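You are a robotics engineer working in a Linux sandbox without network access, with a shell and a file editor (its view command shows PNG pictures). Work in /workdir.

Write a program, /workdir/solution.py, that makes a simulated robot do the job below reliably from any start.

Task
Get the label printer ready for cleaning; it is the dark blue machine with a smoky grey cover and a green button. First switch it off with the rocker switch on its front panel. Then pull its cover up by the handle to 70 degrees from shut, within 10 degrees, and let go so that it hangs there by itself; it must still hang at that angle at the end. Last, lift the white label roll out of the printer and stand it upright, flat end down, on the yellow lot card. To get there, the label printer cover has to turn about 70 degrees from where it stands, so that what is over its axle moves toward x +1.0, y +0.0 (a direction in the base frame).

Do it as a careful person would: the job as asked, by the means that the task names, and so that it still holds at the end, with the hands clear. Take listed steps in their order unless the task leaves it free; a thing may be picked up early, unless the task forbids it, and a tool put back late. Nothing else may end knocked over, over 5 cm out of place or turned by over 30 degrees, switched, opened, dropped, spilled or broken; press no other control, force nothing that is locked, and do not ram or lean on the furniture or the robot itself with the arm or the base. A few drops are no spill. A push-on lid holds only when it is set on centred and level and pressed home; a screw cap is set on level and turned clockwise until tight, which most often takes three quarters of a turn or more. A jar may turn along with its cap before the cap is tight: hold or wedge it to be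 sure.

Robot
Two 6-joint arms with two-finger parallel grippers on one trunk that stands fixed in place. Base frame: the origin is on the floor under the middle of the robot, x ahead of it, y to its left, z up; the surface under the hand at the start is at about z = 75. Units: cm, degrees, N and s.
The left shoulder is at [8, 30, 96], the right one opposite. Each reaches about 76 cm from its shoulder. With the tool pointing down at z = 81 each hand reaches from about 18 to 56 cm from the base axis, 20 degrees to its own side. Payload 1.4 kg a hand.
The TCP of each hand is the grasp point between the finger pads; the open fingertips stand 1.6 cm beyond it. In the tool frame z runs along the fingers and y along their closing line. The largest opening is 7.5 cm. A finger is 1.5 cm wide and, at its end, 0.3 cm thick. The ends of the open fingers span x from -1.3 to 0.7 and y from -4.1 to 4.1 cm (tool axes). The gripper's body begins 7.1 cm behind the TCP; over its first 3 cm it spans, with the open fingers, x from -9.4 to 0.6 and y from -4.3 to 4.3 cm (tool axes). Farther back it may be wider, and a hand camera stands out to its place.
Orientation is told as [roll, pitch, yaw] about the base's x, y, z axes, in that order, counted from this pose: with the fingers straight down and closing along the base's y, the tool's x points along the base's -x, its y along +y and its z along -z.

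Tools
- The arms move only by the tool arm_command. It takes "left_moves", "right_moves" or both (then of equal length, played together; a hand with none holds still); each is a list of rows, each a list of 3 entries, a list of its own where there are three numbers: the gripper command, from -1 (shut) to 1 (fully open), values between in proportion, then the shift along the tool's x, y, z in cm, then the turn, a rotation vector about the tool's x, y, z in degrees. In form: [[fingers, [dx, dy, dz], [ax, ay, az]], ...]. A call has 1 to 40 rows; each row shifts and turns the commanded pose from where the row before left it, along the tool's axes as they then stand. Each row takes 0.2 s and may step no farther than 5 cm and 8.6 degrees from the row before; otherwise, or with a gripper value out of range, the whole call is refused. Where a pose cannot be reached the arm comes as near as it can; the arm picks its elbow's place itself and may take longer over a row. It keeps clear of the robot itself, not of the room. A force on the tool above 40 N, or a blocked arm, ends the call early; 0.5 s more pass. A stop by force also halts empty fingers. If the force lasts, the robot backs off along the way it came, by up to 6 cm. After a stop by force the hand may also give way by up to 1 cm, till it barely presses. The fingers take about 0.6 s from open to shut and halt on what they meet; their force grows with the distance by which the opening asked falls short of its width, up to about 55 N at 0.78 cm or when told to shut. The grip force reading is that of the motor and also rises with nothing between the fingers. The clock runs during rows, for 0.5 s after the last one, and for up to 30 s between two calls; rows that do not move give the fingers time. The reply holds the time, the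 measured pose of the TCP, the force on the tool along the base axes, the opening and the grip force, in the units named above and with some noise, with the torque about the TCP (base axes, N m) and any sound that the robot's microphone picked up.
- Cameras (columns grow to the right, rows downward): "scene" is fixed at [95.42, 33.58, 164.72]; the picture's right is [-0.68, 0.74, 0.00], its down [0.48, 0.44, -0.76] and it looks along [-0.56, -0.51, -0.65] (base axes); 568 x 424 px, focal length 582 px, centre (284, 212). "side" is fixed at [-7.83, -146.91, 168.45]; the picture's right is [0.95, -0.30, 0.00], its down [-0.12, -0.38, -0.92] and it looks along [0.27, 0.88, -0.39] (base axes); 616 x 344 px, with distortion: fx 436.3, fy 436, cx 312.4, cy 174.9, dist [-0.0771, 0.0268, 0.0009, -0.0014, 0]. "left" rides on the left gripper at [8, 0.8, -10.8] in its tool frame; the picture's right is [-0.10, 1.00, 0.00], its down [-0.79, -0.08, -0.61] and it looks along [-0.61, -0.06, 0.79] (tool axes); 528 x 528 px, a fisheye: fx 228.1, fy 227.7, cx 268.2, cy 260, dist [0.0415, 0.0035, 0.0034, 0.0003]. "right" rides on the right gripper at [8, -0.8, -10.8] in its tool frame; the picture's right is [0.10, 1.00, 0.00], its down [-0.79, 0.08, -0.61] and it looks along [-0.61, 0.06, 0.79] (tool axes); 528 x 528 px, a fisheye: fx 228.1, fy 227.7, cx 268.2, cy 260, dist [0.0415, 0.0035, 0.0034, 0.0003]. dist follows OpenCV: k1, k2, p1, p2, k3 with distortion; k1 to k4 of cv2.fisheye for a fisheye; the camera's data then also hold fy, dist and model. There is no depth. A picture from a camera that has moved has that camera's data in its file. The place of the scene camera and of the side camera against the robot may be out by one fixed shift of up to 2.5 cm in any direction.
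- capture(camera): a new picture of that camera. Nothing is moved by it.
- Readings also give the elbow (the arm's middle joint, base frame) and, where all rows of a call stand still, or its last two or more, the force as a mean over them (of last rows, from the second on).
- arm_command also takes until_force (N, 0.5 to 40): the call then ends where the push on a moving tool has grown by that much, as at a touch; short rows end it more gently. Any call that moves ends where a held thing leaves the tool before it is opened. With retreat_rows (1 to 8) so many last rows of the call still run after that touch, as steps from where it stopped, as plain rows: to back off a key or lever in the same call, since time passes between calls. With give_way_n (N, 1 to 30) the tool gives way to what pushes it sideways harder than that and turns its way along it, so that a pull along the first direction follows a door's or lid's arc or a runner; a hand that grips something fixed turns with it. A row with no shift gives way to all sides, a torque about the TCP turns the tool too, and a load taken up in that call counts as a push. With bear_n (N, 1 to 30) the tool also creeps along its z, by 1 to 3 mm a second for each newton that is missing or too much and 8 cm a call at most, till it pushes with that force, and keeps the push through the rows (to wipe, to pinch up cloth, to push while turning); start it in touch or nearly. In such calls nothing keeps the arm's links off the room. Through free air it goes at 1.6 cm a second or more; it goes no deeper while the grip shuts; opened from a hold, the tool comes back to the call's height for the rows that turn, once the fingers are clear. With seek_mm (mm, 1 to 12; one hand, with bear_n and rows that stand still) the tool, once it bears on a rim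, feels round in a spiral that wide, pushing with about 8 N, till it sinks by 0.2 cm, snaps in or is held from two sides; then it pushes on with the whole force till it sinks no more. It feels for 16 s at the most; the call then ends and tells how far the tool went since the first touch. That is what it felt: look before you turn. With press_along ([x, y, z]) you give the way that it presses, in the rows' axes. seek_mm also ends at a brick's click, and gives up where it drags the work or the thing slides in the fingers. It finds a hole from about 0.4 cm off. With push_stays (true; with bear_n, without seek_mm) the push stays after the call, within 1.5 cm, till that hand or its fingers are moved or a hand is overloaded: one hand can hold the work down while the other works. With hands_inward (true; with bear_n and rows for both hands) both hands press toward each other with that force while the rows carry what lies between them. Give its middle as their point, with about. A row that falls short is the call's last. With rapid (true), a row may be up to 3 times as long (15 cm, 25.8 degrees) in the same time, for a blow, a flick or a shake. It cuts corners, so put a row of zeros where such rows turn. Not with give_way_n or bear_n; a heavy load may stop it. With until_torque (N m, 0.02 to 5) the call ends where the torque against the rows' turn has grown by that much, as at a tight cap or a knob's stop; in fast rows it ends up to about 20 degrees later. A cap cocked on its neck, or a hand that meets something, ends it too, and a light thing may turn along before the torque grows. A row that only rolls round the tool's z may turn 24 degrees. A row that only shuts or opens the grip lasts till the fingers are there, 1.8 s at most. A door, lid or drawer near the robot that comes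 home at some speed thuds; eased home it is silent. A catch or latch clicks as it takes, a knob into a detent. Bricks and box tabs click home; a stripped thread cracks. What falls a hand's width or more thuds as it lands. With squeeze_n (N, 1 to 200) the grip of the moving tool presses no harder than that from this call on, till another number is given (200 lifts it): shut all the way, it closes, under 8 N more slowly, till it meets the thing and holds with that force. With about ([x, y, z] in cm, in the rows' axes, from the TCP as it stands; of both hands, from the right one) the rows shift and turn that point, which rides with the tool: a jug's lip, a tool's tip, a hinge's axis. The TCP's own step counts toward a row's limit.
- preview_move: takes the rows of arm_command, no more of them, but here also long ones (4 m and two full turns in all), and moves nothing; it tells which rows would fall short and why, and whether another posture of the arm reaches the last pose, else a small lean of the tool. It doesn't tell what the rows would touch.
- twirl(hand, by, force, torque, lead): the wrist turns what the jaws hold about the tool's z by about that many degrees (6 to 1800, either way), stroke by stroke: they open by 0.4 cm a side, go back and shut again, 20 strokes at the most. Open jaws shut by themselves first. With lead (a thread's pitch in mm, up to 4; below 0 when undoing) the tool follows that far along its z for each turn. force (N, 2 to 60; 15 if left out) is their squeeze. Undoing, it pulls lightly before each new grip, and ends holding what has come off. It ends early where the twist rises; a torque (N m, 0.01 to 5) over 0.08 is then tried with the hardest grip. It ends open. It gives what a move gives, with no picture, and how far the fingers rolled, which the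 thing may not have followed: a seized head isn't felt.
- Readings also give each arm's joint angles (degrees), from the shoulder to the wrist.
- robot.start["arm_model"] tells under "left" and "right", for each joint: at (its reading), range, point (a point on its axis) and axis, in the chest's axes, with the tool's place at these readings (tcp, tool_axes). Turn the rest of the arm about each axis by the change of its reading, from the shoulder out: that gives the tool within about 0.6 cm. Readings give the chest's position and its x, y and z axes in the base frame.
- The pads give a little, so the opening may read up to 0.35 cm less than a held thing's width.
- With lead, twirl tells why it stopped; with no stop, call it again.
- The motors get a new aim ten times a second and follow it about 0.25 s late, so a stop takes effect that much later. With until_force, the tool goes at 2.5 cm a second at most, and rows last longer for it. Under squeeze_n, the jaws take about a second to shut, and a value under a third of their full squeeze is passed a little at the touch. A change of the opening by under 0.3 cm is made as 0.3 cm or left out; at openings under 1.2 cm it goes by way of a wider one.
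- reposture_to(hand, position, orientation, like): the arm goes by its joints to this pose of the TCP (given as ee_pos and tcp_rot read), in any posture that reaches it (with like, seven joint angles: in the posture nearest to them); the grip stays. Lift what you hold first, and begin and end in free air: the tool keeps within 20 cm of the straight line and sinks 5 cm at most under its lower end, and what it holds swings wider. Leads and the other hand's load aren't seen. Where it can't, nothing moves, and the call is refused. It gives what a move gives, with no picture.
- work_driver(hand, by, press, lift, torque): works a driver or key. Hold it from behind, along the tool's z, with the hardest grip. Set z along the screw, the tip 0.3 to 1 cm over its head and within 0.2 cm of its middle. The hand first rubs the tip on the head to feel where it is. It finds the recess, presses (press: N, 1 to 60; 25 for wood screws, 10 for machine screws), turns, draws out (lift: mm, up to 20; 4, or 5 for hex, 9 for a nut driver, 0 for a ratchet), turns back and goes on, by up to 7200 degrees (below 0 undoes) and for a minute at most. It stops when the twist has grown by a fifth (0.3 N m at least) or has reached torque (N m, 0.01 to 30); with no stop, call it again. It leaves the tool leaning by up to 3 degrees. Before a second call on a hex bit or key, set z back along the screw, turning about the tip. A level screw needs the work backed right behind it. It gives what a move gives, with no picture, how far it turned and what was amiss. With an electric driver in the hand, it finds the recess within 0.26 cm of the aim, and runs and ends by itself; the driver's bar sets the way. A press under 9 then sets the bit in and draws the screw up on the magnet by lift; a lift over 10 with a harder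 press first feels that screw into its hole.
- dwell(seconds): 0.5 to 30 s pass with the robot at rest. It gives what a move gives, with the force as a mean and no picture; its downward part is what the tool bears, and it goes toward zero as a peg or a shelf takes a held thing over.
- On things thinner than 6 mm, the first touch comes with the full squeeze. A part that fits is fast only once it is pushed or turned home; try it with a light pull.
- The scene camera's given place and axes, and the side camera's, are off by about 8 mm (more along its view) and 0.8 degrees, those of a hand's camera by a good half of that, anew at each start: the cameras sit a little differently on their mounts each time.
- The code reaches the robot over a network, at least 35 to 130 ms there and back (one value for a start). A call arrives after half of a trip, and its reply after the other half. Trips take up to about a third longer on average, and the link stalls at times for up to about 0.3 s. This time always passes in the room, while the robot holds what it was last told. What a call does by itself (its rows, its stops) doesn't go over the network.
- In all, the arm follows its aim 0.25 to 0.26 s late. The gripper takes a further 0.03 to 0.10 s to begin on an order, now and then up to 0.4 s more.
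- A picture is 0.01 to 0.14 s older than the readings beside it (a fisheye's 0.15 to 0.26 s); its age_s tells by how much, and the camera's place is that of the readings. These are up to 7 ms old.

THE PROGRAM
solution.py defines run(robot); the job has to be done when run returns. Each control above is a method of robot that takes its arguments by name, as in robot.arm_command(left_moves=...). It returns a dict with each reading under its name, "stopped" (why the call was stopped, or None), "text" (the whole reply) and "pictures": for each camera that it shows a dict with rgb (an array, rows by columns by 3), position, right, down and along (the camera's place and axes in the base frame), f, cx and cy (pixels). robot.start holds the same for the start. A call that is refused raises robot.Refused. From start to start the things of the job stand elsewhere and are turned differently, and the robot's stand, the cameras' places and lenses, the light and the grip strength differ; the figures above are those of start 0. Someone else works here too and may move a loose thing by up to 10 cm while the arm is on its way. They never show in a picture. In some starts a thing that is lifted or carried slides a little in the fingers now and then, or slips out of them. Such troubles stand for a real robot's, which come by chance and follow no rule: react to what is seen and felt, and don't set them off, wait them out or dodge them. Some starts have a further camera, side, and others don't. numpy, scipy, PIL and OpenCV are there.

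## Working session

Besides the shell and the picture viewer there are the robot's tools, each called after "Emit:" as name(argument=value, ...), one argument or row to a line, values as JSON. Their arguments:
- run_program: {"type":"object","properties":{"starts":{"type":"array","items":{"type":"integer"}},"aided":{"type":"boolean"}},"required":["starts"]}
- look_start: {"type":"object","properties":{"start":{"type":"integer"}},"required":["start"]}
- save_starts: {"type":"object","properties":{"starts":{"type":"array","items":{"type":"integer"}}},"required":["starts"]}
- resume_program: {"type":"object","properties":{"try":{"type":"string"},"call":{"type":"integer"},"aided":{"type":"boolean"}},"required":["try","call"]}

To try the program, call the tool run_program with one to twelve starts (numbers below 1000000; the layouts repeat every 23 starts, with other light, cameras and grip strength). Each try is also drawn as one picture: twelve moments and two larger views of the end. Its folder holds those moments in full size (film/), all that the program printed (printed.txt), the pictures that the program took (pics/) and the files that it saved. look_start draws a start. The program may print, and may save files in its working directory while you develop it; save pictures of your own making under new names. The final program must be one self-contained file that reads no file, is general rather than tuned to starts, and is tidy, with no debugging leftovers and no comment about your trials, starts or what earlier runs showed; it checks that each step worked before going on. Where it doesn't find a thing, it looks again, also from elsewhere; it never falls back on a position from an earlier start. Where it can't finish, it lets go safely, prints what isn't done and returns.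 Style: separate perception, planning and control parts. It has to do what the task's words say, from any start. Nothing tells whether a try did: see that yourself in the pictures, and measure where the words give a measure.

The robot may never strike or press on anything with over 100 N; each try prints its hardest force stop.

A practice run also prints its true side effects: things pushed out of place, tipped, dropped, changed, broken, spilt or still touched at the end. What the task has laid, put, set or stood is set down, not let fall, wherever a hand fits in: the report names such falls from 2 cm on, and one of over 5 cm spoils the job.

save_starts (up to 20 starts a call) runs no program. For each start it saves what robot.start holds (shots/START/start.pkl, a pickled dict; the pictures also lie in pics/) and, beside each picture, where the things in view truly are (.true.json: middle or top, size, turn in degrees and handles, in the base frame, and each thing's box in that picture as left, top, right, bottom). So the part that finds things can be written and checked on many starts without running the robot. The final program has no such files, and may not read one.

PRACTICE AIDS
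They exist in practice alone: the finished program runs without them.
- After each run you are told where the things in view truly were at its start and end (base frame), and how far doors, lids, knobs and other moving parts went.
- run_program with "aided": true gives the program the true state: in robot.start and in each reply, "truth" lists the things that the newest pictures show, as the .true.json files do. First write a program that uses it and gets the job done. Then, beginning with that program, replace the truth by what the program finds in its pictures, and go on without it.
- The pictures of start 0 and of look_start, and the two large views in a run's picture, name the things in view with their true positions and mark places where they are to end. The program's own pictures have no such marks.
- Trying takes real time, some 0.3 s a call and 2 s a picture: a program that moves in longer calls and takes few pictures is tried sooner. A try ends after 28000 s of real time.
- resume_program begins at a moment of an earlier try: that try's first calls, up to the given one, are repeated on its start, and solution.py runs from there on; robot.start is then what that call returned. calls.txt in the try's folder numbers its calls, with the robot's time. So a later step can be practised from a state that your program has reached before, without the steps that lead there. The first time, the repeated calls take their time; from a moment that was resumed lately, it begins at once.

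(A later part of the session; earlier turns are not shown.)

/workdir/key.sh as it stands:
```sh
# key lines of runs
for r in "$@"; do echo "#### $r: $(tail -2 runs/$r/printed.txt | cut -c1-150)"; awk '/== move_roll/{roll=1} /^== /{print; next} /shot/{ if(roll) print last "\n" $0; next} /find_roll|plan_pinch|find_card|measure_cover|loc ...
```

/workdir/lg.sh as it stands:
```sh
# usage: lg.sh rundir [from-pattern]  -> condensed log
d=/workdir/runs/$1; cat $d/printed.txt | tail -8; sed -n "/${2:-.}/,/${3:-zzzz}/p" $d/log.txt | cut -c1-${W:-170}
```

Emit:
run_program(
  starts=[1024,1025],
  aided=true,
)

```text
start 1024: the program ran to its end; ended at 216 s after 159 calls; force stops 0; side effects: none; picture: runs/024_start1024/film.png
truly, at the start (base frame, cm): label printer power switch middle [48.2, -1.2, 82.8], turned to 50.0 degrees (shut 0.0, open 50.0); label printer cover middle [67.9, -10.0, 92.8], turned to -0.0 degrees (shut 0.0, open 100.0); lot card middle [29.0, -7.0, 75.0], turned -85.0 degrees; date coder heat switch middle [47.3, 34.0, 81.8], turned to -0.0 degrees (shut 0.0, open 50.0); check weigher power switch middle [49.2, -37.2, 82.8], turned to 50.0 degrees (shut 0.0, open 50.0); pre-inked stamp middle [35.0, -21.0, 78.9], turned -90.0 degrees; label printer print button middle [49.0, -17.8, 82.9], slid to -0.0 (shut 0.0, open 0.5); packing list middle [32.0, 20.0, 75.0], its own corners [[23.9, 10.0, 75.0], [38.6, 9.0, 75.0], [40.1, 30.0, 75.0], [25.4, 31.0, 75.0]], 100% lying open; sample pouch middle [32.0, 52.0, 75.2]; check weigher tare button middle [50.0, -58.0, 82.9], slid to -0.0 (shut 0.0, open 0.5); check weigher pan middle [65.5, -48.0, 86.8], slid to -0.0 (shut -0.3, open 1.1); pouch sealer time dial middle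 [47.9, 62.0, 82.2], turned to 0.0 degrees (shut 0.0, open 120.0); date coder arm middle [70.0, 24.0, 105.8], turned to -0.0 degrees (shut 0.0, open 34.0); pouch sealer power switch middle [48.2, 69.5, 82.8], turned to 50.0 degrees (shut 0.0, open 50.0); sample pouch middle [32.0, 68.0, 75.2]; code scanner power switch middle [49.2, -72.0, 82.8], turned to 50.0 degrees (shut 0.0, open 50.0)
truly, at the end (base frame, cm): label printer power switch middle [47.3, -1.2, 81.8], turned to -0.0 degrees (shut 0.0, open 50.0); label printer cover middle [75.5, -10.0, 101.7], turned to 69.2 degrees (shut 0.0, open 100.0); started label roll middle [29.0, -6.8, 77.8], turned 70.0 degrees; lot card middle [28.9, -7.0, 75.0], turned -86.0 degrees; date coder heat switch middle [47.3, 34.0, 81.8], turned to -0.0 degrees (shut 0.0, open 50.0); packing list middle [32.0, 20.0, 75.0], its own corners [[23.9, 10.0, 75.0], [38.6, 9.0, 75.0], [40.1, 30.0, 75.0], [25.4, 31.0, 75.0]], 100% lying open; label printer print button middle [49.0, -17.8, 82.9], slid to -0.0 (shut 0.0, open 0.5); sample pouch middle [32.0, 52.0, 75.2]; pre-inked stamp middle [35.0, -21.0, 78.9], turned -90.0 degrees; pouch sealer time dial middle [47.9, 62.0, 82.2], turned to 0.0 degrees (shut 0.0, open 120.0); date coder arm middle [70.0, 24.0, 105.8], turned to -0.0 degrees (shut 0.0, open 34.0); check weigher power switch middle [49.2, -37.2, 82.8], turned to 50.0 degrees (shut 0.0, open 50.0); pouch sealer power switch middle [48.2, 69.5, 82.8], turned to 50.0 degrees (shut 0.0, open 50.0); sample pouch middle [32.0, 68.0, 75.2]
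truly, parts that move: label printer power switch turns from 0 (shut) to 50 (open) degrees: 50 at the start, -0 to 50 on the way, -0 at the end; label printer cover turns from 0 (shut) to 100 (open) degrees: -0 at the start, -0 to 69.2 on the way, 69.2 at the end; date coder heat switch turns from 0 (shut) to 50 (open) degrees: -0 at the start, -0 to -0 on the way, -0 at the end; check weigher power switch turns from 0 (shut) to 50 (open) degrees: 50 at the start, 50 to 50 on the way, 50 at the end; label printer print button slides from 0 (shut) to 5 (open) mm: -0 at the start, -0 to -0 on the way, -0 at the end; check weigher tare button slides from 0 (shut) to 5 (open) mm: -0 at the start, -0 to -0 on the way, -0 at the end; check weigher pan slides from -3 (shut) to 11 (open) mm: -0 at the start, -0 to -0 on the way, -0 at the end; pouch sealer time dial turns from 0 (shut) to 120 (open) degrees: 0 at the start, 0 to 0 on the way, 0 at the end
The printer is off, its cover hangs at 69 degrees and the roll stands on the lot card.

start 1025: the program ran to its end; ended at 213 s after 159 calls; force stops 1, the hardest at 40 N; side effects: none; picture: runs/024_start1025/film.png
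truly, at the start (base frame, cm): label printer power switch middle [48.2, -1.2, 82.8], turned to 50.0 degrees (shut 0.0, open 50.0); label printer cover middle [67.9, -10.0, 92.8], turned to -0.0 degrees (shut 0.0, open 100.0); lot card middle [29.0, -7.0, 75.0], turned -85.0 degrees; date coder heat switch middle [47.3, 34.0, 81.8], turned to -0.0 degrees (shut 0.0, open 50.0); check weigher power switch middle [49.2, -37.2, 82.8], turned to 50.0 degrees (shut 0.0, open 50.0); pre-inked stamp middle [35.0, -21.0, 78.9], turned -90.0 degrees; label printer print button middle [49.0, -17.8, 82.9], slid to -0.0 (shut 0.0, open 0.5); packing list middle [32.0, 20.0, 75.0], its own corners [[23.9, 10.0, 75.0], [38.6, 9.0, 75.0], [40.1, 30.0, 75.0], [25.4, 31.0, 75.0]], 100% lying open; sample pouch middle [32.0, 52.0, 75.2]; check weigher tare button middle [50.0, -58.0, 82.9], slid to -0.0 (shut 0.0, open 0.5); check weigher pan middle [65.5, -48.0, 86.8], slid to -0.0 (shut -0.3, open 1.1); pouch sealer time dial middle [47.9, 62.0, 82.2], turned to 0.0 degrees (shut 0.0, open 120.0); date coder arm middle [70.0, 24.0, 105.8], turned to -0.0 degrees (shut 0.0, open 34.0); pouch sealer power switch middle [48.2, 69.5, 82.8], turned to 50.0 degrees (shut 0.0, open 50.0); sample pouch middle [32.0, 68.0, 75.2]; code scanner power switch middle [49.2, -72.0, 82.8], turned to 50.0 degrees (shut 0.0, open 50.0)
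truly, at the end (base frame, cm): label printer power switch middle [47.3, -1.2, 81.8], turned to -0.0 degrees (shut 0.0, open 50.0); label printer cover middle [75.5, -10.0, 101.7], turned to 69.1 degrees (shut 0.0, open 100.0); started label roll middle [28.9, -6.5, 77.8], turned -88.0 degrees; lot card middle [29.0, -7.0, 75.0], turned -86.0 degrees; date coder heat switch middle [47.3, 34.0, 81.8], turned to -0.0 degrees (shut 0.0, open 50.0); packing list middle [32.0, 20.0, 75.0], its own corners [[23.9, 10.0, 75.0], [38.6, 9.0, 75.0], [40.1, 30.0, 75.0], [25.4, 31.0, 75.0]], 100% lying open; label printer print button middle [49.0, -17.8, 82.9], slid to -0.0 (shut 0.0, open 0.5); sample pouch middle [32.0, 52.0, 75.2]; pre-inked stamp middle [35.0, -21.0, 78.9], turned -90.0 degrees; pouch sealer time dial middle [47.9, 62.0, 82.2], turned to 0.0 degrees (shut 0.0, open 120.0); date coder arm middle [70.0, 24.0, 105.8], turned to -0.0 degrees (shut 0.0, open 34.0); check weigher power switch middle [49.2, -37.2, 82.8], turned to 50.0 degrees (shut 0.0, open 50.0); pouch sealer power switch middle [48.2, 69.5, 82.8], turned to 50.0 degrees (shut 0.0, open 50.0); sample pouch middle [32.0, 68.0, 75.2]
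truly, parts that move: label printer power switch turns from 0 (shut) to 50 (open) degrees: 50 at the start, -0 to 50 on the way, -0 at the end; label printer cover turns from 0 (shut) to 100 (open) degrees: -0 at the start, -0 to 69.4 on the way, 69.1 at the end; date coder heat switch turns from 0 (shut) to 50 (open) degrees: -0 at the start, -0 to -0 on the way, -0 at the end; check weigher power switch turns from 0 (shut) to 50 (open) degrees: 50 at the start, 50 to 50 on the way, 50 at the end; label printer print button slides from 0 (shut) to 5 (open) mm: -0 at the start, -0 to -0 on the way, -0 at the end; check weigher tare button slides from 0 (shut) to 5 (open) mm: -0 at the start, -0 to -0 on the way, -0 at the end; check weigher pan slides from -3 (shut) to 11 (open) mm: -0 at the start, -0 to -0 on the way, -0 at the end; pouch sealer time dial turns from 0 (shut) to 120 (open) degrees: 0 at the start, 0 to 0 on the way, 0 at the end
The printer is off, its cover hangs at 70 degrees and the roll stands on the lot card.
```

```bash
cd /workdir && for s in 1024 1025; do W=175 bash lg.sh 024_start$s '== pinch' | grep -v locate; done; grep -n "force\|stop" runs/024_start1025/log.txt | cut -c1-250
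```

```text
The printer is off, its cover hangs at 69 degrees and the roll stands on the lot card.
== pinch [15.55  0.16  8.94] 51.56 10.09
t 170.0 at [12.37 -2.88 13.46] dip 51 h 10 lag [ 0.1  0.1 -0.3] F [4 2 2] w 4.19  
  shot 14 switch -0.0  cover 69.2 roll [15.7   0.2   8.85] 0 card [-19.8   3.   -6.4] 0
     find_roll -> [15.75  0.08  8.84]
t 171.8 at [13.03 -3.13 13.04] dip 51 h 10 lag [-0.1  0.   0.4] F [-7 -1 -2] w 4.19  
t 173.2 at [13.74 -2.93 11.56] dip 52 h 10 lag [-0.2 -0.   0.4] F [-7 -2 -2] w 4.19  
t 174.6 at [14.52 -2.69 10.33] dip 51 h 10 lag [-0.3 -0.   0.4] F [-8 -1 -3] w 4.19  
t 175.7 at [14.9  -2.63 10.19] dip 51 h 10 lag [-0.2  0.   0.7] F [-6 -1  1] w 4.19  
t 176.9 at [15.29 -2.58  8.98] dip 51 h 10 lag [-0.2 -0.   0.4] F [-8 -2 -1] w 4.19  
t 178.1 at [15.99 -2.39  8.64] dip 51 h 10 lag [0.  0.1 0.5] F [-10  -2  -1] w 4.19  
t 179.3 at [16.3  -2.28  8.1 ] dip 51 h 10 lag [0.1 0.1 0.6] F [-7 -2 -1] w 4.19  
t 180.3 at [16.3  -2.41  7.49] dip 51 h 10 lag [0.1 0.1 0.1] F [7 3 2] w 4.19  
t 182.6 at [16.39 -2.42  8.22] dip 50 h 10 lag [0.2 0.1 0.8] F [5 2 2] w 2.16  
t 185.6 at [14.9  -2.63 16.09] dip 47 h 10 lag [-0.2 -0.2 -2. ] F [ 1  0 -4] w 2.16  
t 188.1 at [ 1.06 -2.53 17.6 ] dip 53 h 15 lag [ 0. -0. -1.] F [4 1 0] w 2.16  
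== set_down
== hover 9
t 191.4 at [-19.01   0.56   6.73] dip 53 h 40 lag [-0.1 -0.3 -0.6] F [ 2  2 -2] w 2.16  
  shot 15 switch -0.0  cover 69.2 roll [-20.     2.3    7.65] 2 card [-19.8   3.   -6.4] 0
     find_card -> P[-19.97   3.1   -6.46]/[0. 0. 5.]
t 193.8 at [-19.17   0.64   1.9 ] dip 52 h 39 lag [-0.3 -0.2 -0.3] F [-1  0  1] w 2.14  
t 195.0 at [-19.     0.71   0.98] dip 53 h 39 lag [-0.2 -0.3 -0.2] F [-1  0  1] w 2.14  
t 196.2 at [-18.82   0.92   0.07] dip 53 h 39 lag [-0.2 -0.2 -0.2] F [0 0 1] w 2.14  
== release_roll 4.50
t 197.3 at [-18.93   0.8   -0.6 ] dip 53 h 39 lag [-0.4 -0.4 -0.5] F [-1 -1  1] w 2.14  
t 198.3 at [-18.84   0.95  -0.83] dip 53 h 39 lag [-0.3 -0.2 -0.3] F [1 0 0] w 2.14  
t 199.3 at [-18.76   1.04  -1.1 ] dip 53 h 39 lag [-0.2 -0.1 -0.2] F [-1 -2  1] w 2.14  
t 200.3 at [-18.68   1.19  -1.4 ] dip 53 h 39 lag [-0.1  0.  -0.1] F [ 1 -1  1] w 2.14  
t 201.4 at [-18.64   1.03  -1.71] dip 53 h 39 lag [-0.1 -0.1 -0. ] F [-2 -1  2] w 2.14  
t 202.4 at [-18.65   1.1   -1.71] dip 53 h 39 lag [-0.1 -0.1  0.4] F [-2 -3  9] w 2.14  
t 203.4 at [-18.64   1.11  -1.72] dip 53 h 39 lag [-0.1 -0.1  0.8] F [-6 -4 17] w 2.14  
t 204.6 at [-18.61   1.07  -1.69] dip 53 h 39 lag [-0.  -0.1 -0. ] F [-1  0  4] w 2.14  
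t 206.4 at [-18.52   1.12  -1.66] dip 53 h 39 lag [ 0. -0.  0.] F [0 1 2] w 4.24  
t 208.7 at [-18.94   0.85   1.36] dip 53 h 39 lag [-0.2 -0.1 -0.5] F [ 0  0 -3] w 4.24  
t 210.5 at [-19.55   0.14   9.31] dip 53 h 39 lag [-0.1 -0.2 -0.6] F [ 0 -1 -1] w 4.24  
t 212.7 at [-12.09   0.04  18.33] dip 87 h 10 lag [-0.1  0.   0.3] F [-6 -4 -3] w 7.5  
  shot 16 switch -0.0  cover 69.2 roll [-19.8    3.2   -0.85] 0 card [-19.9   3.   -6.4] 0
     find_roll -> [-19.89   3.35  -0.75]
     find_card -> P[-20.08   3.12  -6.31]/[0. 0. 3.]
== raise_cover
t 215.6 at [-5.97  0.04 25.64] dip 38 h 0 lag [ 0.   0.  -0.4] F [ 2  0 -1] w 7.5  
  shot 17 switch -0.0  cover 69.2 card [-19.9   3.   -6.4] 0
     measure_cover -> 69.00
The printer is off, its cover hangs at 70 degrees and the roll stands on the lot card.
== pinch [16.33 -0.62  8.88] 52.78 1.58
t 163.2 at [12.6  -3.08 12.15] dip 55 h 1 lag [-0.2  0.1 -1.6] F [8 3 2] w 4.19  
  shot 14 switch -0.0  cover 69.1 roll [16.4  -0.6   8.85] 0 card [-19.8   3.   -6.4] 0
     find_roll -> [16.5  -0.77  8.8 ]
t 164.8 at [13.81 -3.14 12.13] dip 55 h 3 lag [-0.2  0.3 -0.5] F [-8 -3 -2] w 4.19  
t 166.6 at [14.96 -3.07 10.06] dip 55 h 2 lag [-0.3  0.5 -1. ] F [10  4  3] w 4.19  
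t 167.6 at [14.98 -3.17 10.16] dip 54 h 2 lag [-0.3  0.5 -1. ] F [-1  1  0] w 4.19  
t 168.8 at [15.35 -3.16 10.02] dip 55 h 3 lag [-0.3  0.4 -0.5] F [-4  0  0] w 4.19  
t 170.0 at [15.63 -3.22  8.57] dip 56 h 2 lag [-0.4  0.4 -1.2] F [-1  1 -2] w 4.19  
t 171.0 at [16.11 -3.19  8.16] dip 55 h 2 lag [-0.4  0.4 -1.2] F [ 0  1 -1] w 4.19  
t 172.2 at [16.31 -3.37  8.12] dip 55 h 2 lag [-0.6  0.3 -0.9] F [-1  0  1] w 4.19  
t 173.2 at [16.32 -3.35  8.11] dip 54 h 2 lag [-0.8  0.3 -0.7] F [-2 -1  2] w 4.19  
t 179.6 at [16.44 -3.37  8.19] dip 54 h 3 lag [-0.6  0.3 -0.7] F [-3  0  1] w 2.1  
t 182.7 at [14.27 -3.33 15.05] dip 51 h 2 lag [-0.4 -0.2 -3. ] F [15  4  2] w 2.1  
t 184.9 at [ 0.69 -2.85 16.91] dip 56 h 15 lag [-0.3 -0.4 -1.7] F [5 2 0] w 2.07  
== set_down
== hover 9
t 188.3 at [-19.55   0.18   6.8 ] dip 56 h 46 lag [-0.8 -0.8 -0.6] F [ 3  3 -1] w 1.95  
  shot 15 switch -0.0  cover 69.1 roll [-20.6    1.9    7.25] 3 card [-19.8   3.   -6.4] 0
     find_card -> P[-19.95   3.01  -6.48]/[0. 0. 5.]
t 190.6 at [-19.72   0.13   2.02] dip 55 h 46 lag [-1.  -0.7 -0.1] F [0 0 0] w 1.95  
t 191.8 at [-19.78   0.18   0.88] dip 57 h 47 lag [-1.4 -0.9 -0.5] F [-3 -1 -1] w 1.95  
t 192.9 at [-19.31   0.53   0.34] dip 57 h 47 lag [-1.5 -0.9 -0.6] F [-4 -2  0] w 1.95  
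t 194.1 at [-18.59   1.03  -0.03] dip 55 h 46 lag [-1.3 -0.7 -0.4] F [-2  0  1] w 1.95  
t 195.1 at [-18.54   1.06  -0.01] dip 55 h 46 lag [-1.1 -0.6 -0.3] F [1 1 0] w 1.95  
t 196.1 at [-18.68   0.95  -0.11] dip 55 h 46 lag [-1.2 -0.6 -0.3] F [1 3 0] w 1.95  
== release_roll 4.50
t 197.3 at [-18.78   0.94  -0.5 ] dip 57 h 48 lag [-1.3 -0.7 -0.3] F [-2  0 -1] w 1.95  
t 198.2 at [-18.83   0.88  -0.97] dip 58 h 49 lag [-1.4 -0.7 -0.4] F [-2 -1  0] w 1.95  
t 199.2 at [-18.69   1.02  -1.2 ] dip 57 h 49 lag [-1.2 -0.6 -0.2] F [-2 -2  1] w 1.95  
t 200.2 at [-18.55   1.13  -1.37] dip 57 h 48 lag [-1.1 -0.5 -0. ] F [-1  1  1] w 1.95  
t 201.2 at [-18.43   1.25  -1.41] dip 57 h 48 lag [-1.  -0.4  0.4] F [-2 -1  6] w 1.95  
t 202.2 at [-18.43   1.25  -1.37] dip 57 h 48 lag [-1.  -0.4 -0.1] F [0 0 1] w 1.95  
t 203.9 at [-18.39   1.33  -1.29] dip 57 h 49 lag [-0.9 -0.3 -0. ] F [-1  0  0] w 4.24  
t 206.1 at [-18.56   1.13   1.82] dip 58 h 51 lag [-1.  -0.5 -0.6] F [-1  0 -3] w 4.24  
t 207.9 at [-19.67   0.09   9.9 ] dip 58 h 51 lag [-0.6 -0.4 -0.5] F [ 1  2 -2] w 4.24  
t 210.1 at [-12.53  -0.    17.96] dip 89 h 55 lag [-0.5  0.  -0. ] F [-5 -3 -3] w 7.5  
  shot 16 switch -0.0  cover 69.1 roll [-19.9    3.5   -0.85] 0 card [-19.8   3.   -6.4] 0
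     find_roll -> [-19.98   3.76  -0.8 ]
     find_card -> P[-19.91   3.14  -6.33]/[0. 0. 4.]
== raise_cover
t 212.9 at [-5.8  -0.13 25.29] dip 41 h 1 lag [ 0.2 -0.1 -0.7] F [5 4 4] w 7.5  
  shot 17 switch -0.0  cover 69.1 card [-19.8   3.   -6.4] 0
     measure_cover -> 70.00
28:t 23.6 at [-1.74  8.89  2.53] dip 50 h -0 lag [0. 0. 0.] F [0 0 1] w 0.0 stopped in row 3 (right hand): the force on the tool passed its limit at 40 N (the readings are from after the stop); the commanded pose is now the measured one ['heard: clic
```

View /workdir/v/a.png

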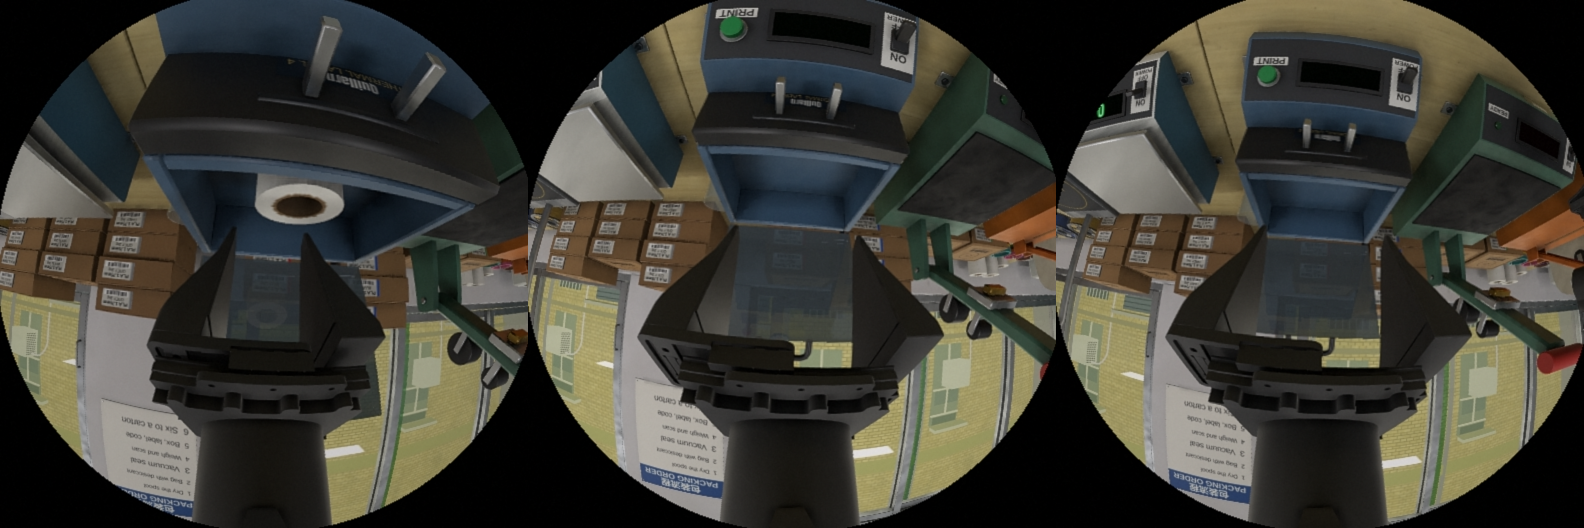

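View /workdir/v/b.png

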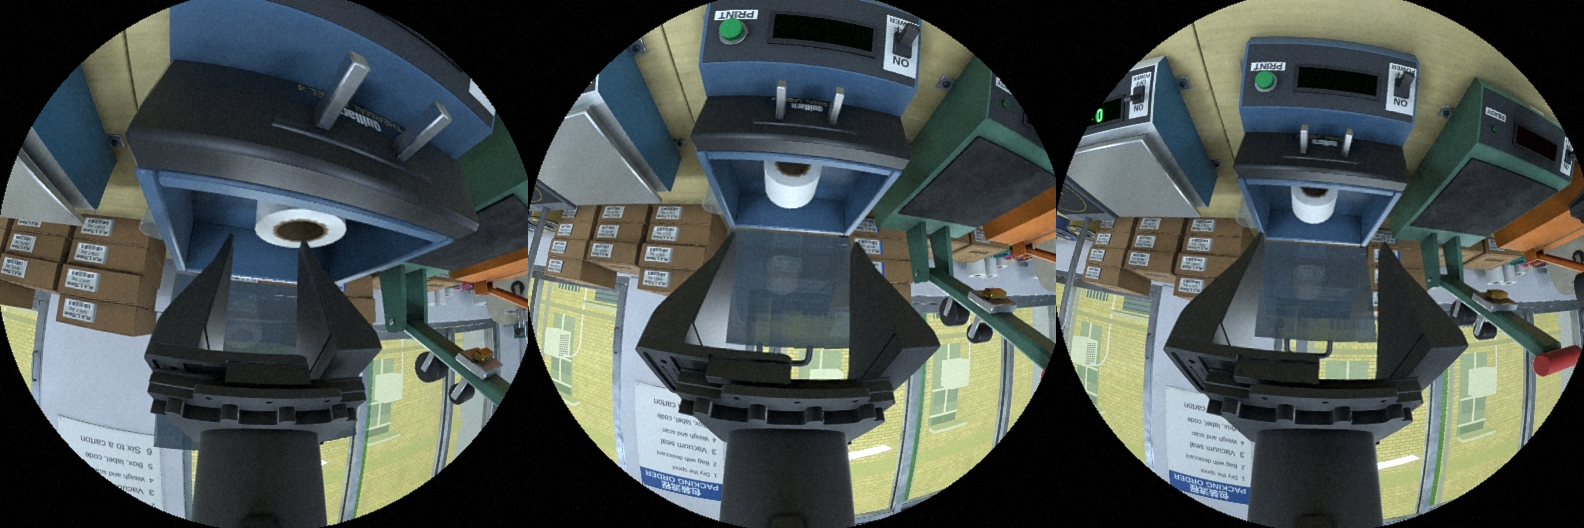

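```bash
cd /workdir && cat > probe.py <<'E'
def run(robot):
    s=robot.start
    print([l for l in s['text'].split('\n') if not l.startswith(('left_','chest'))])
    for cam in ('right','scene'):
        r=robot.capture(camera=cam)
        for t in r.get('truth') or []:
            if 'roll' in t['name'] or 'card' in t['name']: print(cam,{k:v for k,v in t.items() if k in('name','centre','tilt','turn','axis')})
E
cp probe.py solution.py; W=150 bash key.sh 024_start1024 024_start1025 | cut -c1-150 | head -90
```

```text
#### 024_start1024: The printer is off, its cover hangs at 69 degrees and the roll stands on the lot card.
== switch_off
== push_switch
t 26.3 at [-2.14  8.73  2.11] dip 51 h -0  F [ 6  0 11] w 0.0  ['heard: click']
== raise_cover
== take_handle
== swing_cover
== leave_handle
     measure_cover -> 70.00
== move_roll
t 97.2 at [-12.04   0.11  18.19] dip 87 h 11  F [-2  0 -1] w 7.45  
  shot 8  cover 69.2 roll [18.3  -3.7   8.85] 0 card [-19.8   3.   -6.4] 0
     find_card -> P[-19.98   3.14  -6.27]/[0. 0. 5.]
== search_roll
t 99.6 at [ 3.64 -0.02 22.45] dip 53 h 1  F [-5 -2 -3] w 7.45  
  shot 9  cover 69.2 roll [18.3  -3.7   8.85] 0 card [-19.8   3.   -6.4] 0
     find_roll -> [18.25 -3.73  8.91]
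     plan_pinch -> None
== drag [18.25 -3.73  8.91]
t 104.1 at [14.69 -4.72 15.6 ] dip 55 h 13  F [-7 -1 -1] w 0.0  
  shot 10  cover 69.2 roll [18.3  -3.7   8.85] 0 card [-19.8   3.   -6.4] 0
     find_roll -> [18.27 -3.66  8.95]
== search_roll
t 126.8 at [ 4.06 -0.11 21.35] dip 54 h -0  F [5 2 2] w 7.5  
  shot 11  cover 69.2 roll [23.5  -5.3   8.85] 0 card [-19.8   3.   -6.4] 0
     find_roll -> [23.45 -5.41  8.94]
     plan_pinch -> None
== drag [23.45 -5.41  8.94]
t 132.8 at [18.79 -6.15 15.27] dip 44 h 11  F [-2 -1  0] w 0.0  
  shot 12  cover 69.2 roll [23.5  -5.3   8.85] 0 card [-19.8   3.   -6.4] 0
     locate None
     find_roll -> [23.47 -5.11  8.79]
== search_roll
t 167.5 at [ 4.2   0.08 21.49] dip 53 h -0  F [2 1 0] w 7.49  
  shot 13  cover 69.2 roll [15.7   0.2   8.85] 0 card [-19.8   3.   -6.4] 0
     find_roll -> [15.55  0.16  8.94]
     plan_pinch -> (51.56 10.09)
== pinch [15.55  0.16  8.94] 51.56 10.09
t 170.0 at [12.37 -2.88 13.46] dip 51 h 10  F [4 2 2] w 4.19  
  shot 14  cover 69.2 roll [15.7   0.2   8.85] 0 card [-19.8   3.   -6.4] 0
     find_roll -> [15.75  0.08  8.84]
== set_down
== hover 9
t 191.4 at [-19.01   0.56   6.73] dip 53 h 40  F [ 2  2 -2] w 2.16  
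  shot 15  cover 69.2 roll [-20.     2.3    7.65] 2 card [-19.8   3.   -6.4] 0
     find_card -> P[-19.97   3.1   -6.46]/[0. 0. 5.]
== release_roll 4.50
t 212.7 at [-12.09   0.04  18.33] dip 87 h 10  F [-6 -4 -3] w 7.5  
  shot 16  cover 69.2 roll [-19.8    3.2   -0.85] 0 card [-19.9   3.   -6.4] 0
     find_roll -> [-19.89   3.35  -0.75]
     find_card -> P[-20.08   3.12  -6.31]/[0. 0. 3.]
== raise_cover
t 215.6 at [-5.97  0.04 25.64] dip 38 h 0  F [ 2  0 -1] w 7.5  
  shot 17  cover 69.2 card [-19.9   3.   -6.4] 0
     measure_cover -> 69.00
#### 024_start1025: The printer is off, its cover hangs at 70 degrees and the roll stands on the lot card.
== switch_off
== push_switch
t 23.6 at [-1.74  8.89  2.53] dip 50 h -0  F [0 0 1] w 0.0 stopped in row 3 (right hand): the force on the tool passed its limit at 40 N (the readings
== raise_cover
== take_handle
== swing_cover
== leave_handle
     measure_cover -> 71.00
== move_roll
t 90.8 at [-12.14  -0.11  17.99] dip 89 h 10  F [-5 -1 -2] w 7.42  
  shot 8  cover 69.1 roll [16.7  -5.9   8.85] 0 card [-19.8   3.   -6.4] 0
     find_card -> P[-19.98   3.14  -6.23]/[0. 0. 5.]
== search_roll
t 93.1 at [ 3.9   0.2  22.01] dip 54 h 1  F [-1  1  0] w 7.42  
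  shot 9  cover 69.1 roll [16.7  -5.9   8.85] 0 card [-19.8   3.   -6.4] 0
     find_roll -> [16.73 -5.93  8.85]
     plan_pinch -> None
== drag [16.73 -5.93  8.85]
t 98.0 at [12.93 -6.43 15.24] dip 56 h 13  F [0 0 2] w 0.0  
  shot 10  cover 69.1 roll [16.7  -5.9   8.85] 0 card [-19.8   3.   -6.4] 0
     locate None
     find_roll -> [16.64 -5.4   8.89]
== search_roll
t 124.9 at [ 4.14  0.27 20.74] dip 55 h 1  F [2 2 1] w 7.46  
  shot 11  cover 69.1 roll [23.9  -1.8   8.85] 0 card [-19.8   3.   -6.4] 0
     find_roll -> [23.94 -1.91  8.82]
     plan_pinch -> None
== drag [23.94 -1.91  8.82]
t 130.0 at [19.37 -3.16 14.11] dip 45 h 16  F [-9 -1 -1] w 0.0  
  shot 12  cover 69.1 roll [23.9  -1.8   8.85] 0 card [-19.8   3.   -6.4] 0
     locate None
     find_roll -> [23.85 -1.39  8.77]
== search_roll
t 160.7 at [ 4.11 -0.04 21.58] dip 54 h 1  F [-5 -3 -3] w 7.48  
```

Emit:
resume_program(
  try="023_start1025",
  call=108,
  aided=true,
)

```text
start 1025: the program ran to its end; ended at 141 s after 2 calls; force stops 0; side effects: label roll in is still touched; picture: runs/025_start1025/film.png
truly, at the start (base frame, cm): label printer power switch middle [48.2, -1.2, 82.8], turned to 50.0 degrees (shut 0.0, open 50.0); label printer cover middle [67.9, -10.0, 92.8], turned to -0.0 degrees (shut 0.0, open 100.0); lot card middle [29.0, -7.0, 75.0], turned -85.0 degrees; date coder heat switch middle [47.3, 34.0, 81.8], turned to -0.0 degrees (shut 0.0, open 50.0); check weigher power switch middle [49.2, -37.2, 82.8], turned to 50.0 degrees (shut 0.0, open 50.0); pre-inked stamp middle [35.0, -21.0, 78.9], turned -90.0 degrees; label printer print button middle [49.0, -17.8, 82.9], slid to -0.0 (shut 0.0, open 0.5); packing list middle [32.0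, 20.0, 75.0], its own corners [[23.9, 10.0, 75.0], [38.6, 9.0, 75.0], [40.1, 30.0, 75.0], [25.4, 31.0, 75.0]], 100% lying open; sample pouch middle [32.0, 52.0, 75.2]; check weigher tare button middle [50.0, -58.0, 82.9], slid to -0.0 (shut 0.0, open 0.5); check weigher pan middle [65.5, -48.0, 86.8], slid to -0.0 (shut -0.3, open 1.1); pouch sealer time dial middle [47.9, 62.0, 82.2], turned to 0.0 degrees (shut 0.0, open 120.0); date coder arm middle [70.0, 24.0, 105.8], turned to -0.0 degrees (shut 0.0, open 34.0); pouch sealer power switch middle [48.2, 69.5, 82.8], turned to 50.0 degrees (shut 0.0, open 50.0); sample pouch middle [32.0, 68.0, 75.2]; code scanner power switch middle [49.2, -72.0, 82.8], turned to 50.0 degrees (shut 0.0, open 50.0)
truly, at the end (base frame, cm): label printer power switch middle [47.3, -1.2, 81.8], turned to -0.0 degrees (shut 0.0, open 50.0); label printer cover middle [75.7, -10.0, 101.8], turned to 70.2 degrees (shut 0.0, open 100.0); lot card middle [29.0, -7.0, 75.0], turned -85.0 degrees; date coder heat switch middle [47.3, 34.0, 81.8], turned to -0.0 degrees (shut 0.0, open 50.0); label printer print button middle [49.0, -17.8, 82.9], slid to -0.0 (shut 0.0, open 0.5); packing list middle [32.0, 20.0, 75.0], its own corners [[23.9, 10.0, 75.0], [38.6, 9.0, 75.0], [40.1, 30.0, 75.0], [25.4, 31.0, 75.0]], 100% lying open; sample pouch middle [32.0, 52.0, 75.2]; weighing cup middle [87.0, -26.5, 79.0], turned -90.0 degrees; check weigher power switch middle [49.2, -37.2, 82.8], turned to 50.0 degrees (shut 0.0, open 50.0); pre-inked stamp middle [35.0, -21.0, 78.9], turned -90.0 degrees; pouch sealer time dial middle [47.9, 62.0, 82.2], turned to 0.0 degrees (shut 0.0, open 120.0); date coder arm middle [70.0, 24.0, 105.8],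 turned to -0.0 degrees (shut 0.0, open 34.0); check weigher pan middle [65.5, -48.0, 86.8], slid to -0.0 (shut -0.3, open 1.1); pouch sealer power switch middle [48.2, 69.5, 82.8], turned to 50.0 degrees (shut 0.0, open 50.0); sample pouch middle [32.0, 68.0, 75.2]
truly, parts that move: label printer power switch turns from 0 (shut) to 50 (open) degrees: 50 at the start, -0 to 50 on the way, -0 at the end; label printer cover turns from 0 (shut) to 100 (open) degrees: -0 at the start, -0 to 70.3 on the way, 70.2 at the end; date coder heat switch turns from 0 (shut) to 50 (open) degrees: -0 at the start, -0 to -0 on the way, -0 at the end; check weigher power switch turns from 0 (shut) to 50 (open) degrees: 50 at the start, 50 to 50 on the way, 50 at the end; label printer print button slides from 0 (shut) to 5 (open) mm: -0 at the start, -0 to -0 on the way, -0 at the end; check weigher tare button slides from 0 (shut) to 5 (open) mm: -0 at the start, -0 to -0 on the way, -0 at the end; check weigher pan slides from -3 (shut) to 11 (open) mm: -0 at the start, -0 to -0 on the way, -0 at the end; pouch sealer time dial turns from 0 (shut) to 120 (open) degrees: 0 at the start, 0 to 0 on the way, 0 at the end
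['clock: 141.2', 'right_ee_pos: [65.23, -12.47, 88.85]', 'right_tcp_rot: [2.9, -37.7, 6.9]', 'right_wrist_force: [7.3, 2.1, 1.5]', 'right_mean force: [6.43, 2.39, 1.72]', 'right_ft_torque: [-0.03, 0.03, -0.01]', 'right_gripper_width: 2.62', 'right_gripper_force: 35.1', 'right_joint angles: [16.8, 62.5, 0.0, 35.9, 43.9, 93.2, 7.8]', 'right_elbow: [30.31, -22.62, 108.22]', "right joints allow a turn about the tool's z of: [110.0, -130.0]"]
right {'name': 'lot card', 'centre': [29.0, -7.0, 75.0], 'tilt': 0}
scene {'name': 'lot card', 'centre': [29.0, -7.0, 75.0], 'tilt': 0}
```

Emit:
resume_program(
  try="023_start1025",
  call=109,
  aided=true,
)

```text
start 1025: the program ran to its end; ended at 145 s after 2 calls; force stops 0; side effects: label roll in is still touched; picture: runs/026_start1025/film.png
truly, at the start (base frame, cm): label printer power switch middle [48.2, -1.2, 82.8], turned to 50.0 degrees (shut 0.0, open 50.0); label printer cover middle [67.9, -10.0, 92.8], turned to -0.0 degrees (shut 0.0, open 100.0); lot card middle [29.0, -7.0, 75.0], turned -85.0 degrees; date coder heat switch middle [47.3, 34.0, 81.8], turned to -0.0 degrees (shut 0.0, open 50.0); check weigher power switch middle [49.2, -37.2, 82.8], turned to 50.0 degrees (shut 0.0, open 50.0); pre-inked stamp middle [35.0, -21.0, 78.9], turned -90.0 degrees; label printer print button middle [49.0, -17.8, 82.9], slid to -0.0 (shut 0.0, open 0.5); packing list middle [32.0, 20.0, 75.0], its own corners [[23.9, 10.0, 75.0], [38.6, 9.0, 75.0], [40.1, 30.0, 75.0], [25.4, 31.0, 75.0]], 100% lying open; sample pouch middle [32.0, 52.0, 75.2]; check weigher tare button middle [50.0, -58.0, 82.9], slid to -0.0 (shut 0.0, open 0.5); check weigher pan middle [65.5, -48.0, 86.8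], slid to -0.0 (shut -0.3, open 1.1); pouch sealer time dial middle [47.9, 62.0, 82.2], turned to 0.0 degrees (shut 0.0, open 120.0); date coder arm middle [70.0, 24.0, 105.8], turned to -0.0 degrees (shut 0.0, open 34.0); pouch sealer power switch middle [48.2, 69.5, 82.8], turned to 50.0 degrees (shut 0.0, open 50.0); sample pouch middle [32.0, 68.0, 75.2]; code scanner power switch middle [49.2, -72.0, 82.8], turned to 50.0 degrees (shut 0.0, open 50.0)
truly, at the end (base frame, cm): label printer power switch middle [47.3, -1.2, 81.8], turned to -0.0 degrees (shut 0.0, open 50.0); label printer cover middle [75.7, -10.0, 101.8], turned to 70.2 degrees (shut 0.0, open 100.0); started label roll middle [63.4, -10.8, 96.0], turned -124.0 degrees; lot card middle [29.0, -7.0, 75.0], turned -85.0 degrees; date coder heat switch middle [47.3, 34.0, 81.8], turned to -0.0 degrees (shut 0.0, open 50.0); packing list middle [32.0, 20.0, 75.0], its own corners [[23.9, 10.0, 75.0], [38.6, 9.0, 75.0], [40.1, 30.0, 75.0], [25.4, 31.0, 75.0]], 100% lying open; label printer print button middle [49.0, -17.8, 82.9], slid to -0.0 (shut 0.0, open 0.5); sample pouch middle [32.0, 52.0, 75.2]; check weigher power switch middle [49.2, -37.2, 82.8], turned to 50.0 degrees (shut 0.0, open 50.0); weighing cup middle [87.0, -26.5, 79.0], turned -90.0 degrees; pouch sealer time dial middle [47.9, 62.0, 82.2], turned to 0.0 degrees (shut 0.0, open 120.0); date coder arm middle [70.0, 24.0, 105.8], turned to -0.0 degrees (shut 0.0, open 34.0); pre-inked stamp middle [35.0, -21.0, 78.9], turned -90.0 degrees; check weigher pan middle [65.5, -48.0, 86.8], slid to -0.0 (shut -0.3, open 1.1); pouch sealer power switch middle [48.2, 69.5, 82.8], turned to 50.0 degrees (shut 0.0, open 50.0); sample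 pouch middle [32.0, 68.0, 75.2]
truly, parts that move: label printer power switch turns from 0 (shut) to 50 (open) degrees: 50 at the start, -0 to 50 on the way, -0 at the end; label printer cover turns from 0 (shut) to 100 (open) degrees: -0 at the start, -0 to 70.2 on the way, 70.2 at the end; date coder heat switch turns from 0 (shut) to 50 (open) degrees: -0 at the start, -0 to -0 on the way, -0 at the end; check weigher power switch turns from 0 (shut) to 50 (open) degrees: 50 at the start, 50 to 50 on the way, 50 at the end; label printer print button slides from 0 (shut) to 5 (open) mm: -0 at the start, -0 to -0 on the way, -0 at the end; check weigher tare button slides from 0 (shut) to 5 (open) mm: -0 at the start, -0 to -0 on the way, -0 at the end; check weigher pan slides from -3 (shut) to 11 (open) mm: -0 at the start, -0 to -0 on the way, -0 at the end; pouch sealer time dial turns from 0 (shut) to 120 (open) degrees: 0 at the start, 0 to 0 on the way, 0 at the end
['clock: 144.4', 'right_ee_pos: [63.86, -12.75, 97.37]', 'right_tcp_rot: [2.8, -42.0, 6.9]', 'right_wrist_force: [4.5, 0.8, -1.4]', 'right_ft_torque: [0.05, -0.03, 0.0]', 'right_gripper_width: 2.49', 'right_gripper_force: 34.2', 'right_joint angles: [17.2, 53.3, 0.0, 35.9, 48.9, 94.0, 7.6]', 'right_elbow: [28.1, -23.2, 111.79]', "right joints allow a turn about the tool's z of: [110.0, -130.0]"]
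right {'name': 'started label roll', 'centre': [63.4, -10.8, 96.0], 'tilt': 9}
right {'name': 'lot card', 'centre': [29.0, -7.0, 75.0], 'tilt': 0}
scene {'name': 'started label roll', 'centre': [63.4, -10.8, 96.0], 'tilt': 9}
scene {'name': 'lot card', 'centre': [29.0, -7.0, 75.0], 'tilt': 0}
```

Emit:
resume_program(
  try="023_start1024",
  call=109,
  aided=true,
)

```text
start 1024: the program ran to its end; ended at 145 s after 2 calls; force stops 0; side effects: label roll in is still touched; picture: runs/027_start1024/film.png
truly, at the start (base frame, cm): label printer power switch middle [48.2, -1.2, 82.8], turned to 50.0 degrees (shut 0.0, open 50.0); label printer cover middle [67.9, -10.0, 92.8], turned to -0.0 degrees (shut 0.0, open 100.0); lot card middle [29.0, -7.0, 75.0], turned -85.0 degrees; date coder heat switch middle [47.3, 34.0, 81.8], turned to -0.0 degrees (shut 0.0, open 50.0); check weigher power switch middle [49.2, -37.2, 82.8], turned to 50.0 degrees (shut 0.0, open 50.0); pre-inked stamp middle [35.0, -21.0, 78.9], turned -90.0 degrees; label printer print button middle [49.0, -17.8, 82.9], slid to -0.0 (shut 0.0, open 0.5); packing list middle [32.0, 20.0, 75.0], its own corners [[23.9, 10.0, 75.0], [38.6, 9.0, 75.0], [40.1, 30.0, 75.0], [25.4, 31.0, 75.0]], 100% lying open; sample pouch middle [32.0, 52.0, 75.2]; check weigher tare button middle [50.0, -58.0, 82.9], slid to -0.0 (shut 0.0, open 0.5); check weigher pan middle [65.5, -48.0, 86.8], slid to -0.0 (shut -0.3, open 1.1); pouch sealer time dial middle [47.9, 62.0, 82.2], turned to 0.0 degrees (shut 0.0, open 120.0); date coder arm middle [70.0, 24.0, 105.8], turned to -0.0 degrees (shut 0.0, open 34.0); pouch sealer power switch middle [48.2, 69.5, 82.8], turned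 to 50.0 degrees (shut 0.0, open 50.0); sample pouch middle [32.0, 68.0, 75.2]; code scanner power switch middle [49.2, -72.0, 82.8], turned to 50.0 degrees (shut 0.0, open 50.0)
truly, at the end (base frame, cm): label printer power switch middle [47.3, -1.2, 81.8], turned to -0.0 degrees (shut 0.0, open 50.0); label printer cover middle [75.5, -10.0, 101.7], turned to 69.1 degrees (shut 0.0, open 100.0); started label roll middle [65.3, -11.4, 87.8], turned 45.0 degrees; lot card middle [29.0, -7.0, 75.0], turned -85.0 degrees; date coder heat switch middle [47.3, 34.0, 81.8], turned to -0.0 degrees (shut 0.0, open 50.0); label printer print button middle [49.0, -17.8, 82.9], slid to -0.0 (shut 0.0, open 0.5); packing list middle [32.0, 20.0, 75.0], its own corners [[23.9, 10.0, 75.0], [38.6, 9.0, 75.0], [40.1, 30.0, 75.0], [25.4, 31.0, 75.0]], 100% lying open; sample pouch middle [32.0, 52.0, 75.2]; bare label core middle [91.0, -10.0, 77.7], turned -90.0 degrees; check weigher power switch middle [49.2, -37.2, 82.8], turned to 50.0 degrees (shut 0.0, open 50.0); pre-inked stamp middle [35.0, -21.0, 78.9], turned -90.0 degrees; pouch sealer time dial middle [47.9, 62.0, 82.2], turned to 0.0 degrees (shut 0.0, open 120.0); check weigher pan middle [65.5, -48.0, 86.8], slid to -0.0 (shut -0.3, open 1.1); date coder arm middle [70.0, 24.0, 105.8], turned to -0.0 degrees (shut 0.0, open 34.0); pouch sealer power switch middle [48.2, 69.5, 82.8], turned to 50.0 degrees (shut 0.0, open 50.0); sample pouch middle [32.0, 68.0, 75.2]
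truly, parts that move: label printer power switch turns from 0 (shut) to 50 (open) degrees: 50 at the start, -0 to 50 on the way, -0 at the end; label printer cover turns from 0 (shut) to 100 (open) degrees: -0 at the start, -0 to 69.2 on the way, 69.1 at the end; date coder heat switch turns from 0 (shut) to 50 (open) degrees: -0 at the start, -0 to -0 on the way, -0 at the end; check weigher power switch turns from 0 (shut) to 50 (open) degrees: 50 at the start, 50 to 50 on the way, 50 at the end; label printer print button slides from 0 (shut) to 5 (open) mm: -0 at the start, -0 to -0 on the way, -0 at the end; check weigher tare button slides from 0 (shut) to 5 (open) mm: -0 at the start, -0 to -0 on the way, -0 at the end; check weigher pan slides from -3 (shut) to 11 (open) mm: -0 at the start, -0 to -0 on the way, -0 at the end; pouch sealer time dial turns from 0 (shut) to 120 (open) degrees: 0 at the start, 0 to 0 on the way, 0 at the end
['clock: 145.2', 'right_ee_pos: [65.45, -13.56, 89.01]', 'right_tcp_rot: [1.5, -37.6, -3.0]', 'right_wrist_force: [-8.8, -2.2, -0.7]', 'right_mean force: [-7.49, -2.1, -0.43]', 'right_ft_torque: [-0.01, -0.02, -0.04]', 'right_gripper_width: 2.39', 'right_gripper_force: 28.6', 'right_joint angles: [17.2, 64.7, 0.0, 30.9, 48.0, 100.7, 16.1]', 'right_elbow: [30.7, -22.31, 107.29]', "right joints allow a turn about the tool's z of: [100.0, -130.0]"]
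right {'name': 'started label roll', 'centre': [65.3, -11.4, 87.8], 'tilt': 5}
right {'name': 'lot card', 'centre': [29.0, -7.0, 75.0], 'tilt': 0}
scene {'name': 'started label roll', 'centre': [65.3, -11.4, 87.8], 'tilt': 5}
scene {'name': 'lot card', 'centre': [29.0, -7.0, 75.0], 'tilt': 0}
```

Emit:
resume_program(
  try="023_start1024",
  call=110,
  aided=true,
)

```text
start 1024: the program ran to its end; ended at 149 s after 2 calls; force stops 0; side effects: label roll in is still touched; picture: runs/028_start1024/film.png
truly, at the start (base frame, cm): label printer power switch middle [48.2, -1.2, 82.8], turned to 50.0 degrees (shut 0.0, open 50.0); label printer cover middle [67.9, -10.0, 92.8], turned to -0.0 degrees (shut 0.0, open 100.0); lot card middle [29.0, -7.0, 75.0], turned -85.0 degrees; date coder heat switch middle [47.3, 34.0, 81.8], turned to -0.0 degrees (shut 0.0, open 50.0); check weigher power switch middle [49.2, -37.2, 82.8], turned to 50.0 degrees (shut 0.0, open 50.0); pre-inked stamp middle [35.0, -21.0, 78.9], turned -90.0 degrees; label printer print button middle [49.0, -17.8, 82.9], slid to -0.0 (shut 0.0, open 0.5); packing list middle [32.0, 20.0, 75.0], its own corners [[23.9, 10.0, 75.0], [38.6, 9.0, 75.0], [40.1, 30.0, 75.0], [25.4, 31.0, 75.0]], 100% lying open; sample pouch middle [32.0, 52.0, 75.2]; check weigher tare button middle [50.0, -58.0, 82.9], slid to -0.0 (shut 0.0, open 0.5); check weigher pan middle [65.5, -48.0, 86.8], slid to -0.0 (shut -0.3, open 1.1); pouch sealer time dial middle [47.9, 62.0, 82.2], turned to 0.0 degrees (shut 0.0, open 120.0); date coder arm middle [70.0, 24.0, 105.8], turned to -0.0 degrees (shut 0.0, open 34.0); pouch sealer power switch middle [48.2, 69.5, 82.8], turned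 to 50.0 degrees (shut 0.0, open 50.0); sample pouch middle [32.0, 68.0, 75.2]; code scanner power switch middle [49.2, -72.0, 82.8], turned to 50.0 degrees (shut 0.0, open 50.0)
truly, at the end (base frame, cm): label printer power switch middle [47.3, -1.2, 81.8], turned to -0.0 degrees (shut 0.0, open 50.0); label printer cover middle [75.5, -10.0, 101.7], turned to 69.1 degrees (shut 0.0, open 100.0); started label roll middle [63.4, -11.1, 96.2], turned 45.0 degrees; lot card middle [29.0, -7.0, 75.0], turned -85.0 degrees; date coder heat switch middle [47.3, 34.0, 81.8], turned to -0.0 degrees (shut 0.0, open 50.0); packing list middle [32.0, 20.0, 75.0], its own corners [[23.9, 10.0, 75.0], [38.6, 9.0, 75.0], [40.1, 30.0, 75.0], [25.4, 31.0, 75.0]], 100% lying open; label printer print button middle [49.0, -17.8, 82.9], slid to -0.0 (shut 0.0, open 0.5); sample pouch middle [32.0, 52.0, 75.2]; check weigher power switch middle [49.2, -37.2, 82.8], turned to 50.0 degrees (shut 0.0, open 50.0); weighing cup middle [87.0, -26.5, 79.0], turned -90.0 degrees; pouch sealer time dial middle [47.9, 62.0, 82.2], turned to 0.0 degrees (shut 0.0, open 120.0); bare label core middle [91.0, -10.0, 77.7], turned -90.0 degrees; pre-inked stamp middle [35.0, -21.0, 78.9], turned -90.0 degrees; date coder arm middle [70.0, 24.0, 105.8], turned to -0.0 degrees (shut 0.0, open 34.0); check weigher pan middle [65.5, -48.0, 86.8], slid to -0.0 (shut -0.3, open 1.1); pouch sealer power switch middle [48.2, 69.5, 82.8], turned to 50.0 degrees (shut 0.0, open 50.0)
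truly, parts that move: label printer power switch turns from 0 (shut) to 50 (open) degrees: 50 at the start, -0 to 50 on the way, -0 at the end; label printer cover turns from 0 (shut) to 100 (open) degrees: -0 at the start, -0 to 69.1 on the way, 69.1 at the end; date coder heat switch turns from 0 (shut) to 50 (open) degrees: -0 at the start, -0 to -0 on the way, -0 at the end; check weigher power switch turns from 0 (shut) to 50 (open) degrees: 50 at the start, 50 to 50 on the way, 50 at the end; label printer print button slides from 0 (shut) to 5 (open) mm: -0 at the start, -0 to -0 on the way, -0 at the end; check weigher tare button slides from 0 (shut) to 5 (open) mm: -0 at the start, -0 to -0 on the way, -0 at the end; check weigher pan slides from -3 (shut) to 11 (open) mm: -0 at the start, -0 to -0 on the way, -0 at the end; pouch sealer time dial turns from 0 (shut) to 120 (open) degrees: 0 at the start, 0 to 0 on the way, 0 at the end
['clock: 148.5', 'right_ee_pos: [63.59, -13.41, 97.15]', 'right_tcp_rot: [1.2, -41.7, -2.7]', 'right_wrist_force: [2.4, 0.4, -1.4]', 'right_ft_torque: [-0.02, -0.01, 0.02]', 'right_gripper_width: 2.37', 'right_gripper_force: 27.3', 'right_joint angles: [18.4, 54.3, 0.0, 34.0, 51.7, 102.7, 16.0]', 'right_elbow: [28.2, -22.59, 111.4]', "right joints allow a turn about the tool's z of: [100.0, -130.0]"]
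right {'name': 'started label roll', 'centre': [63.4, -11.1, 96.2], 'tilt': 9}
right {'name': 'lot card', 'centre': [29.0, -7.0, 75.0], 'tilt': 0}
scene {'name': 'started label roll', 'centre': [63.4, -11.1, 96.2], 'tilt': 9}
scene {'name': 'lot card', 'centre': [29.0, -7.0, 75.0], 'tilt': 0}
```

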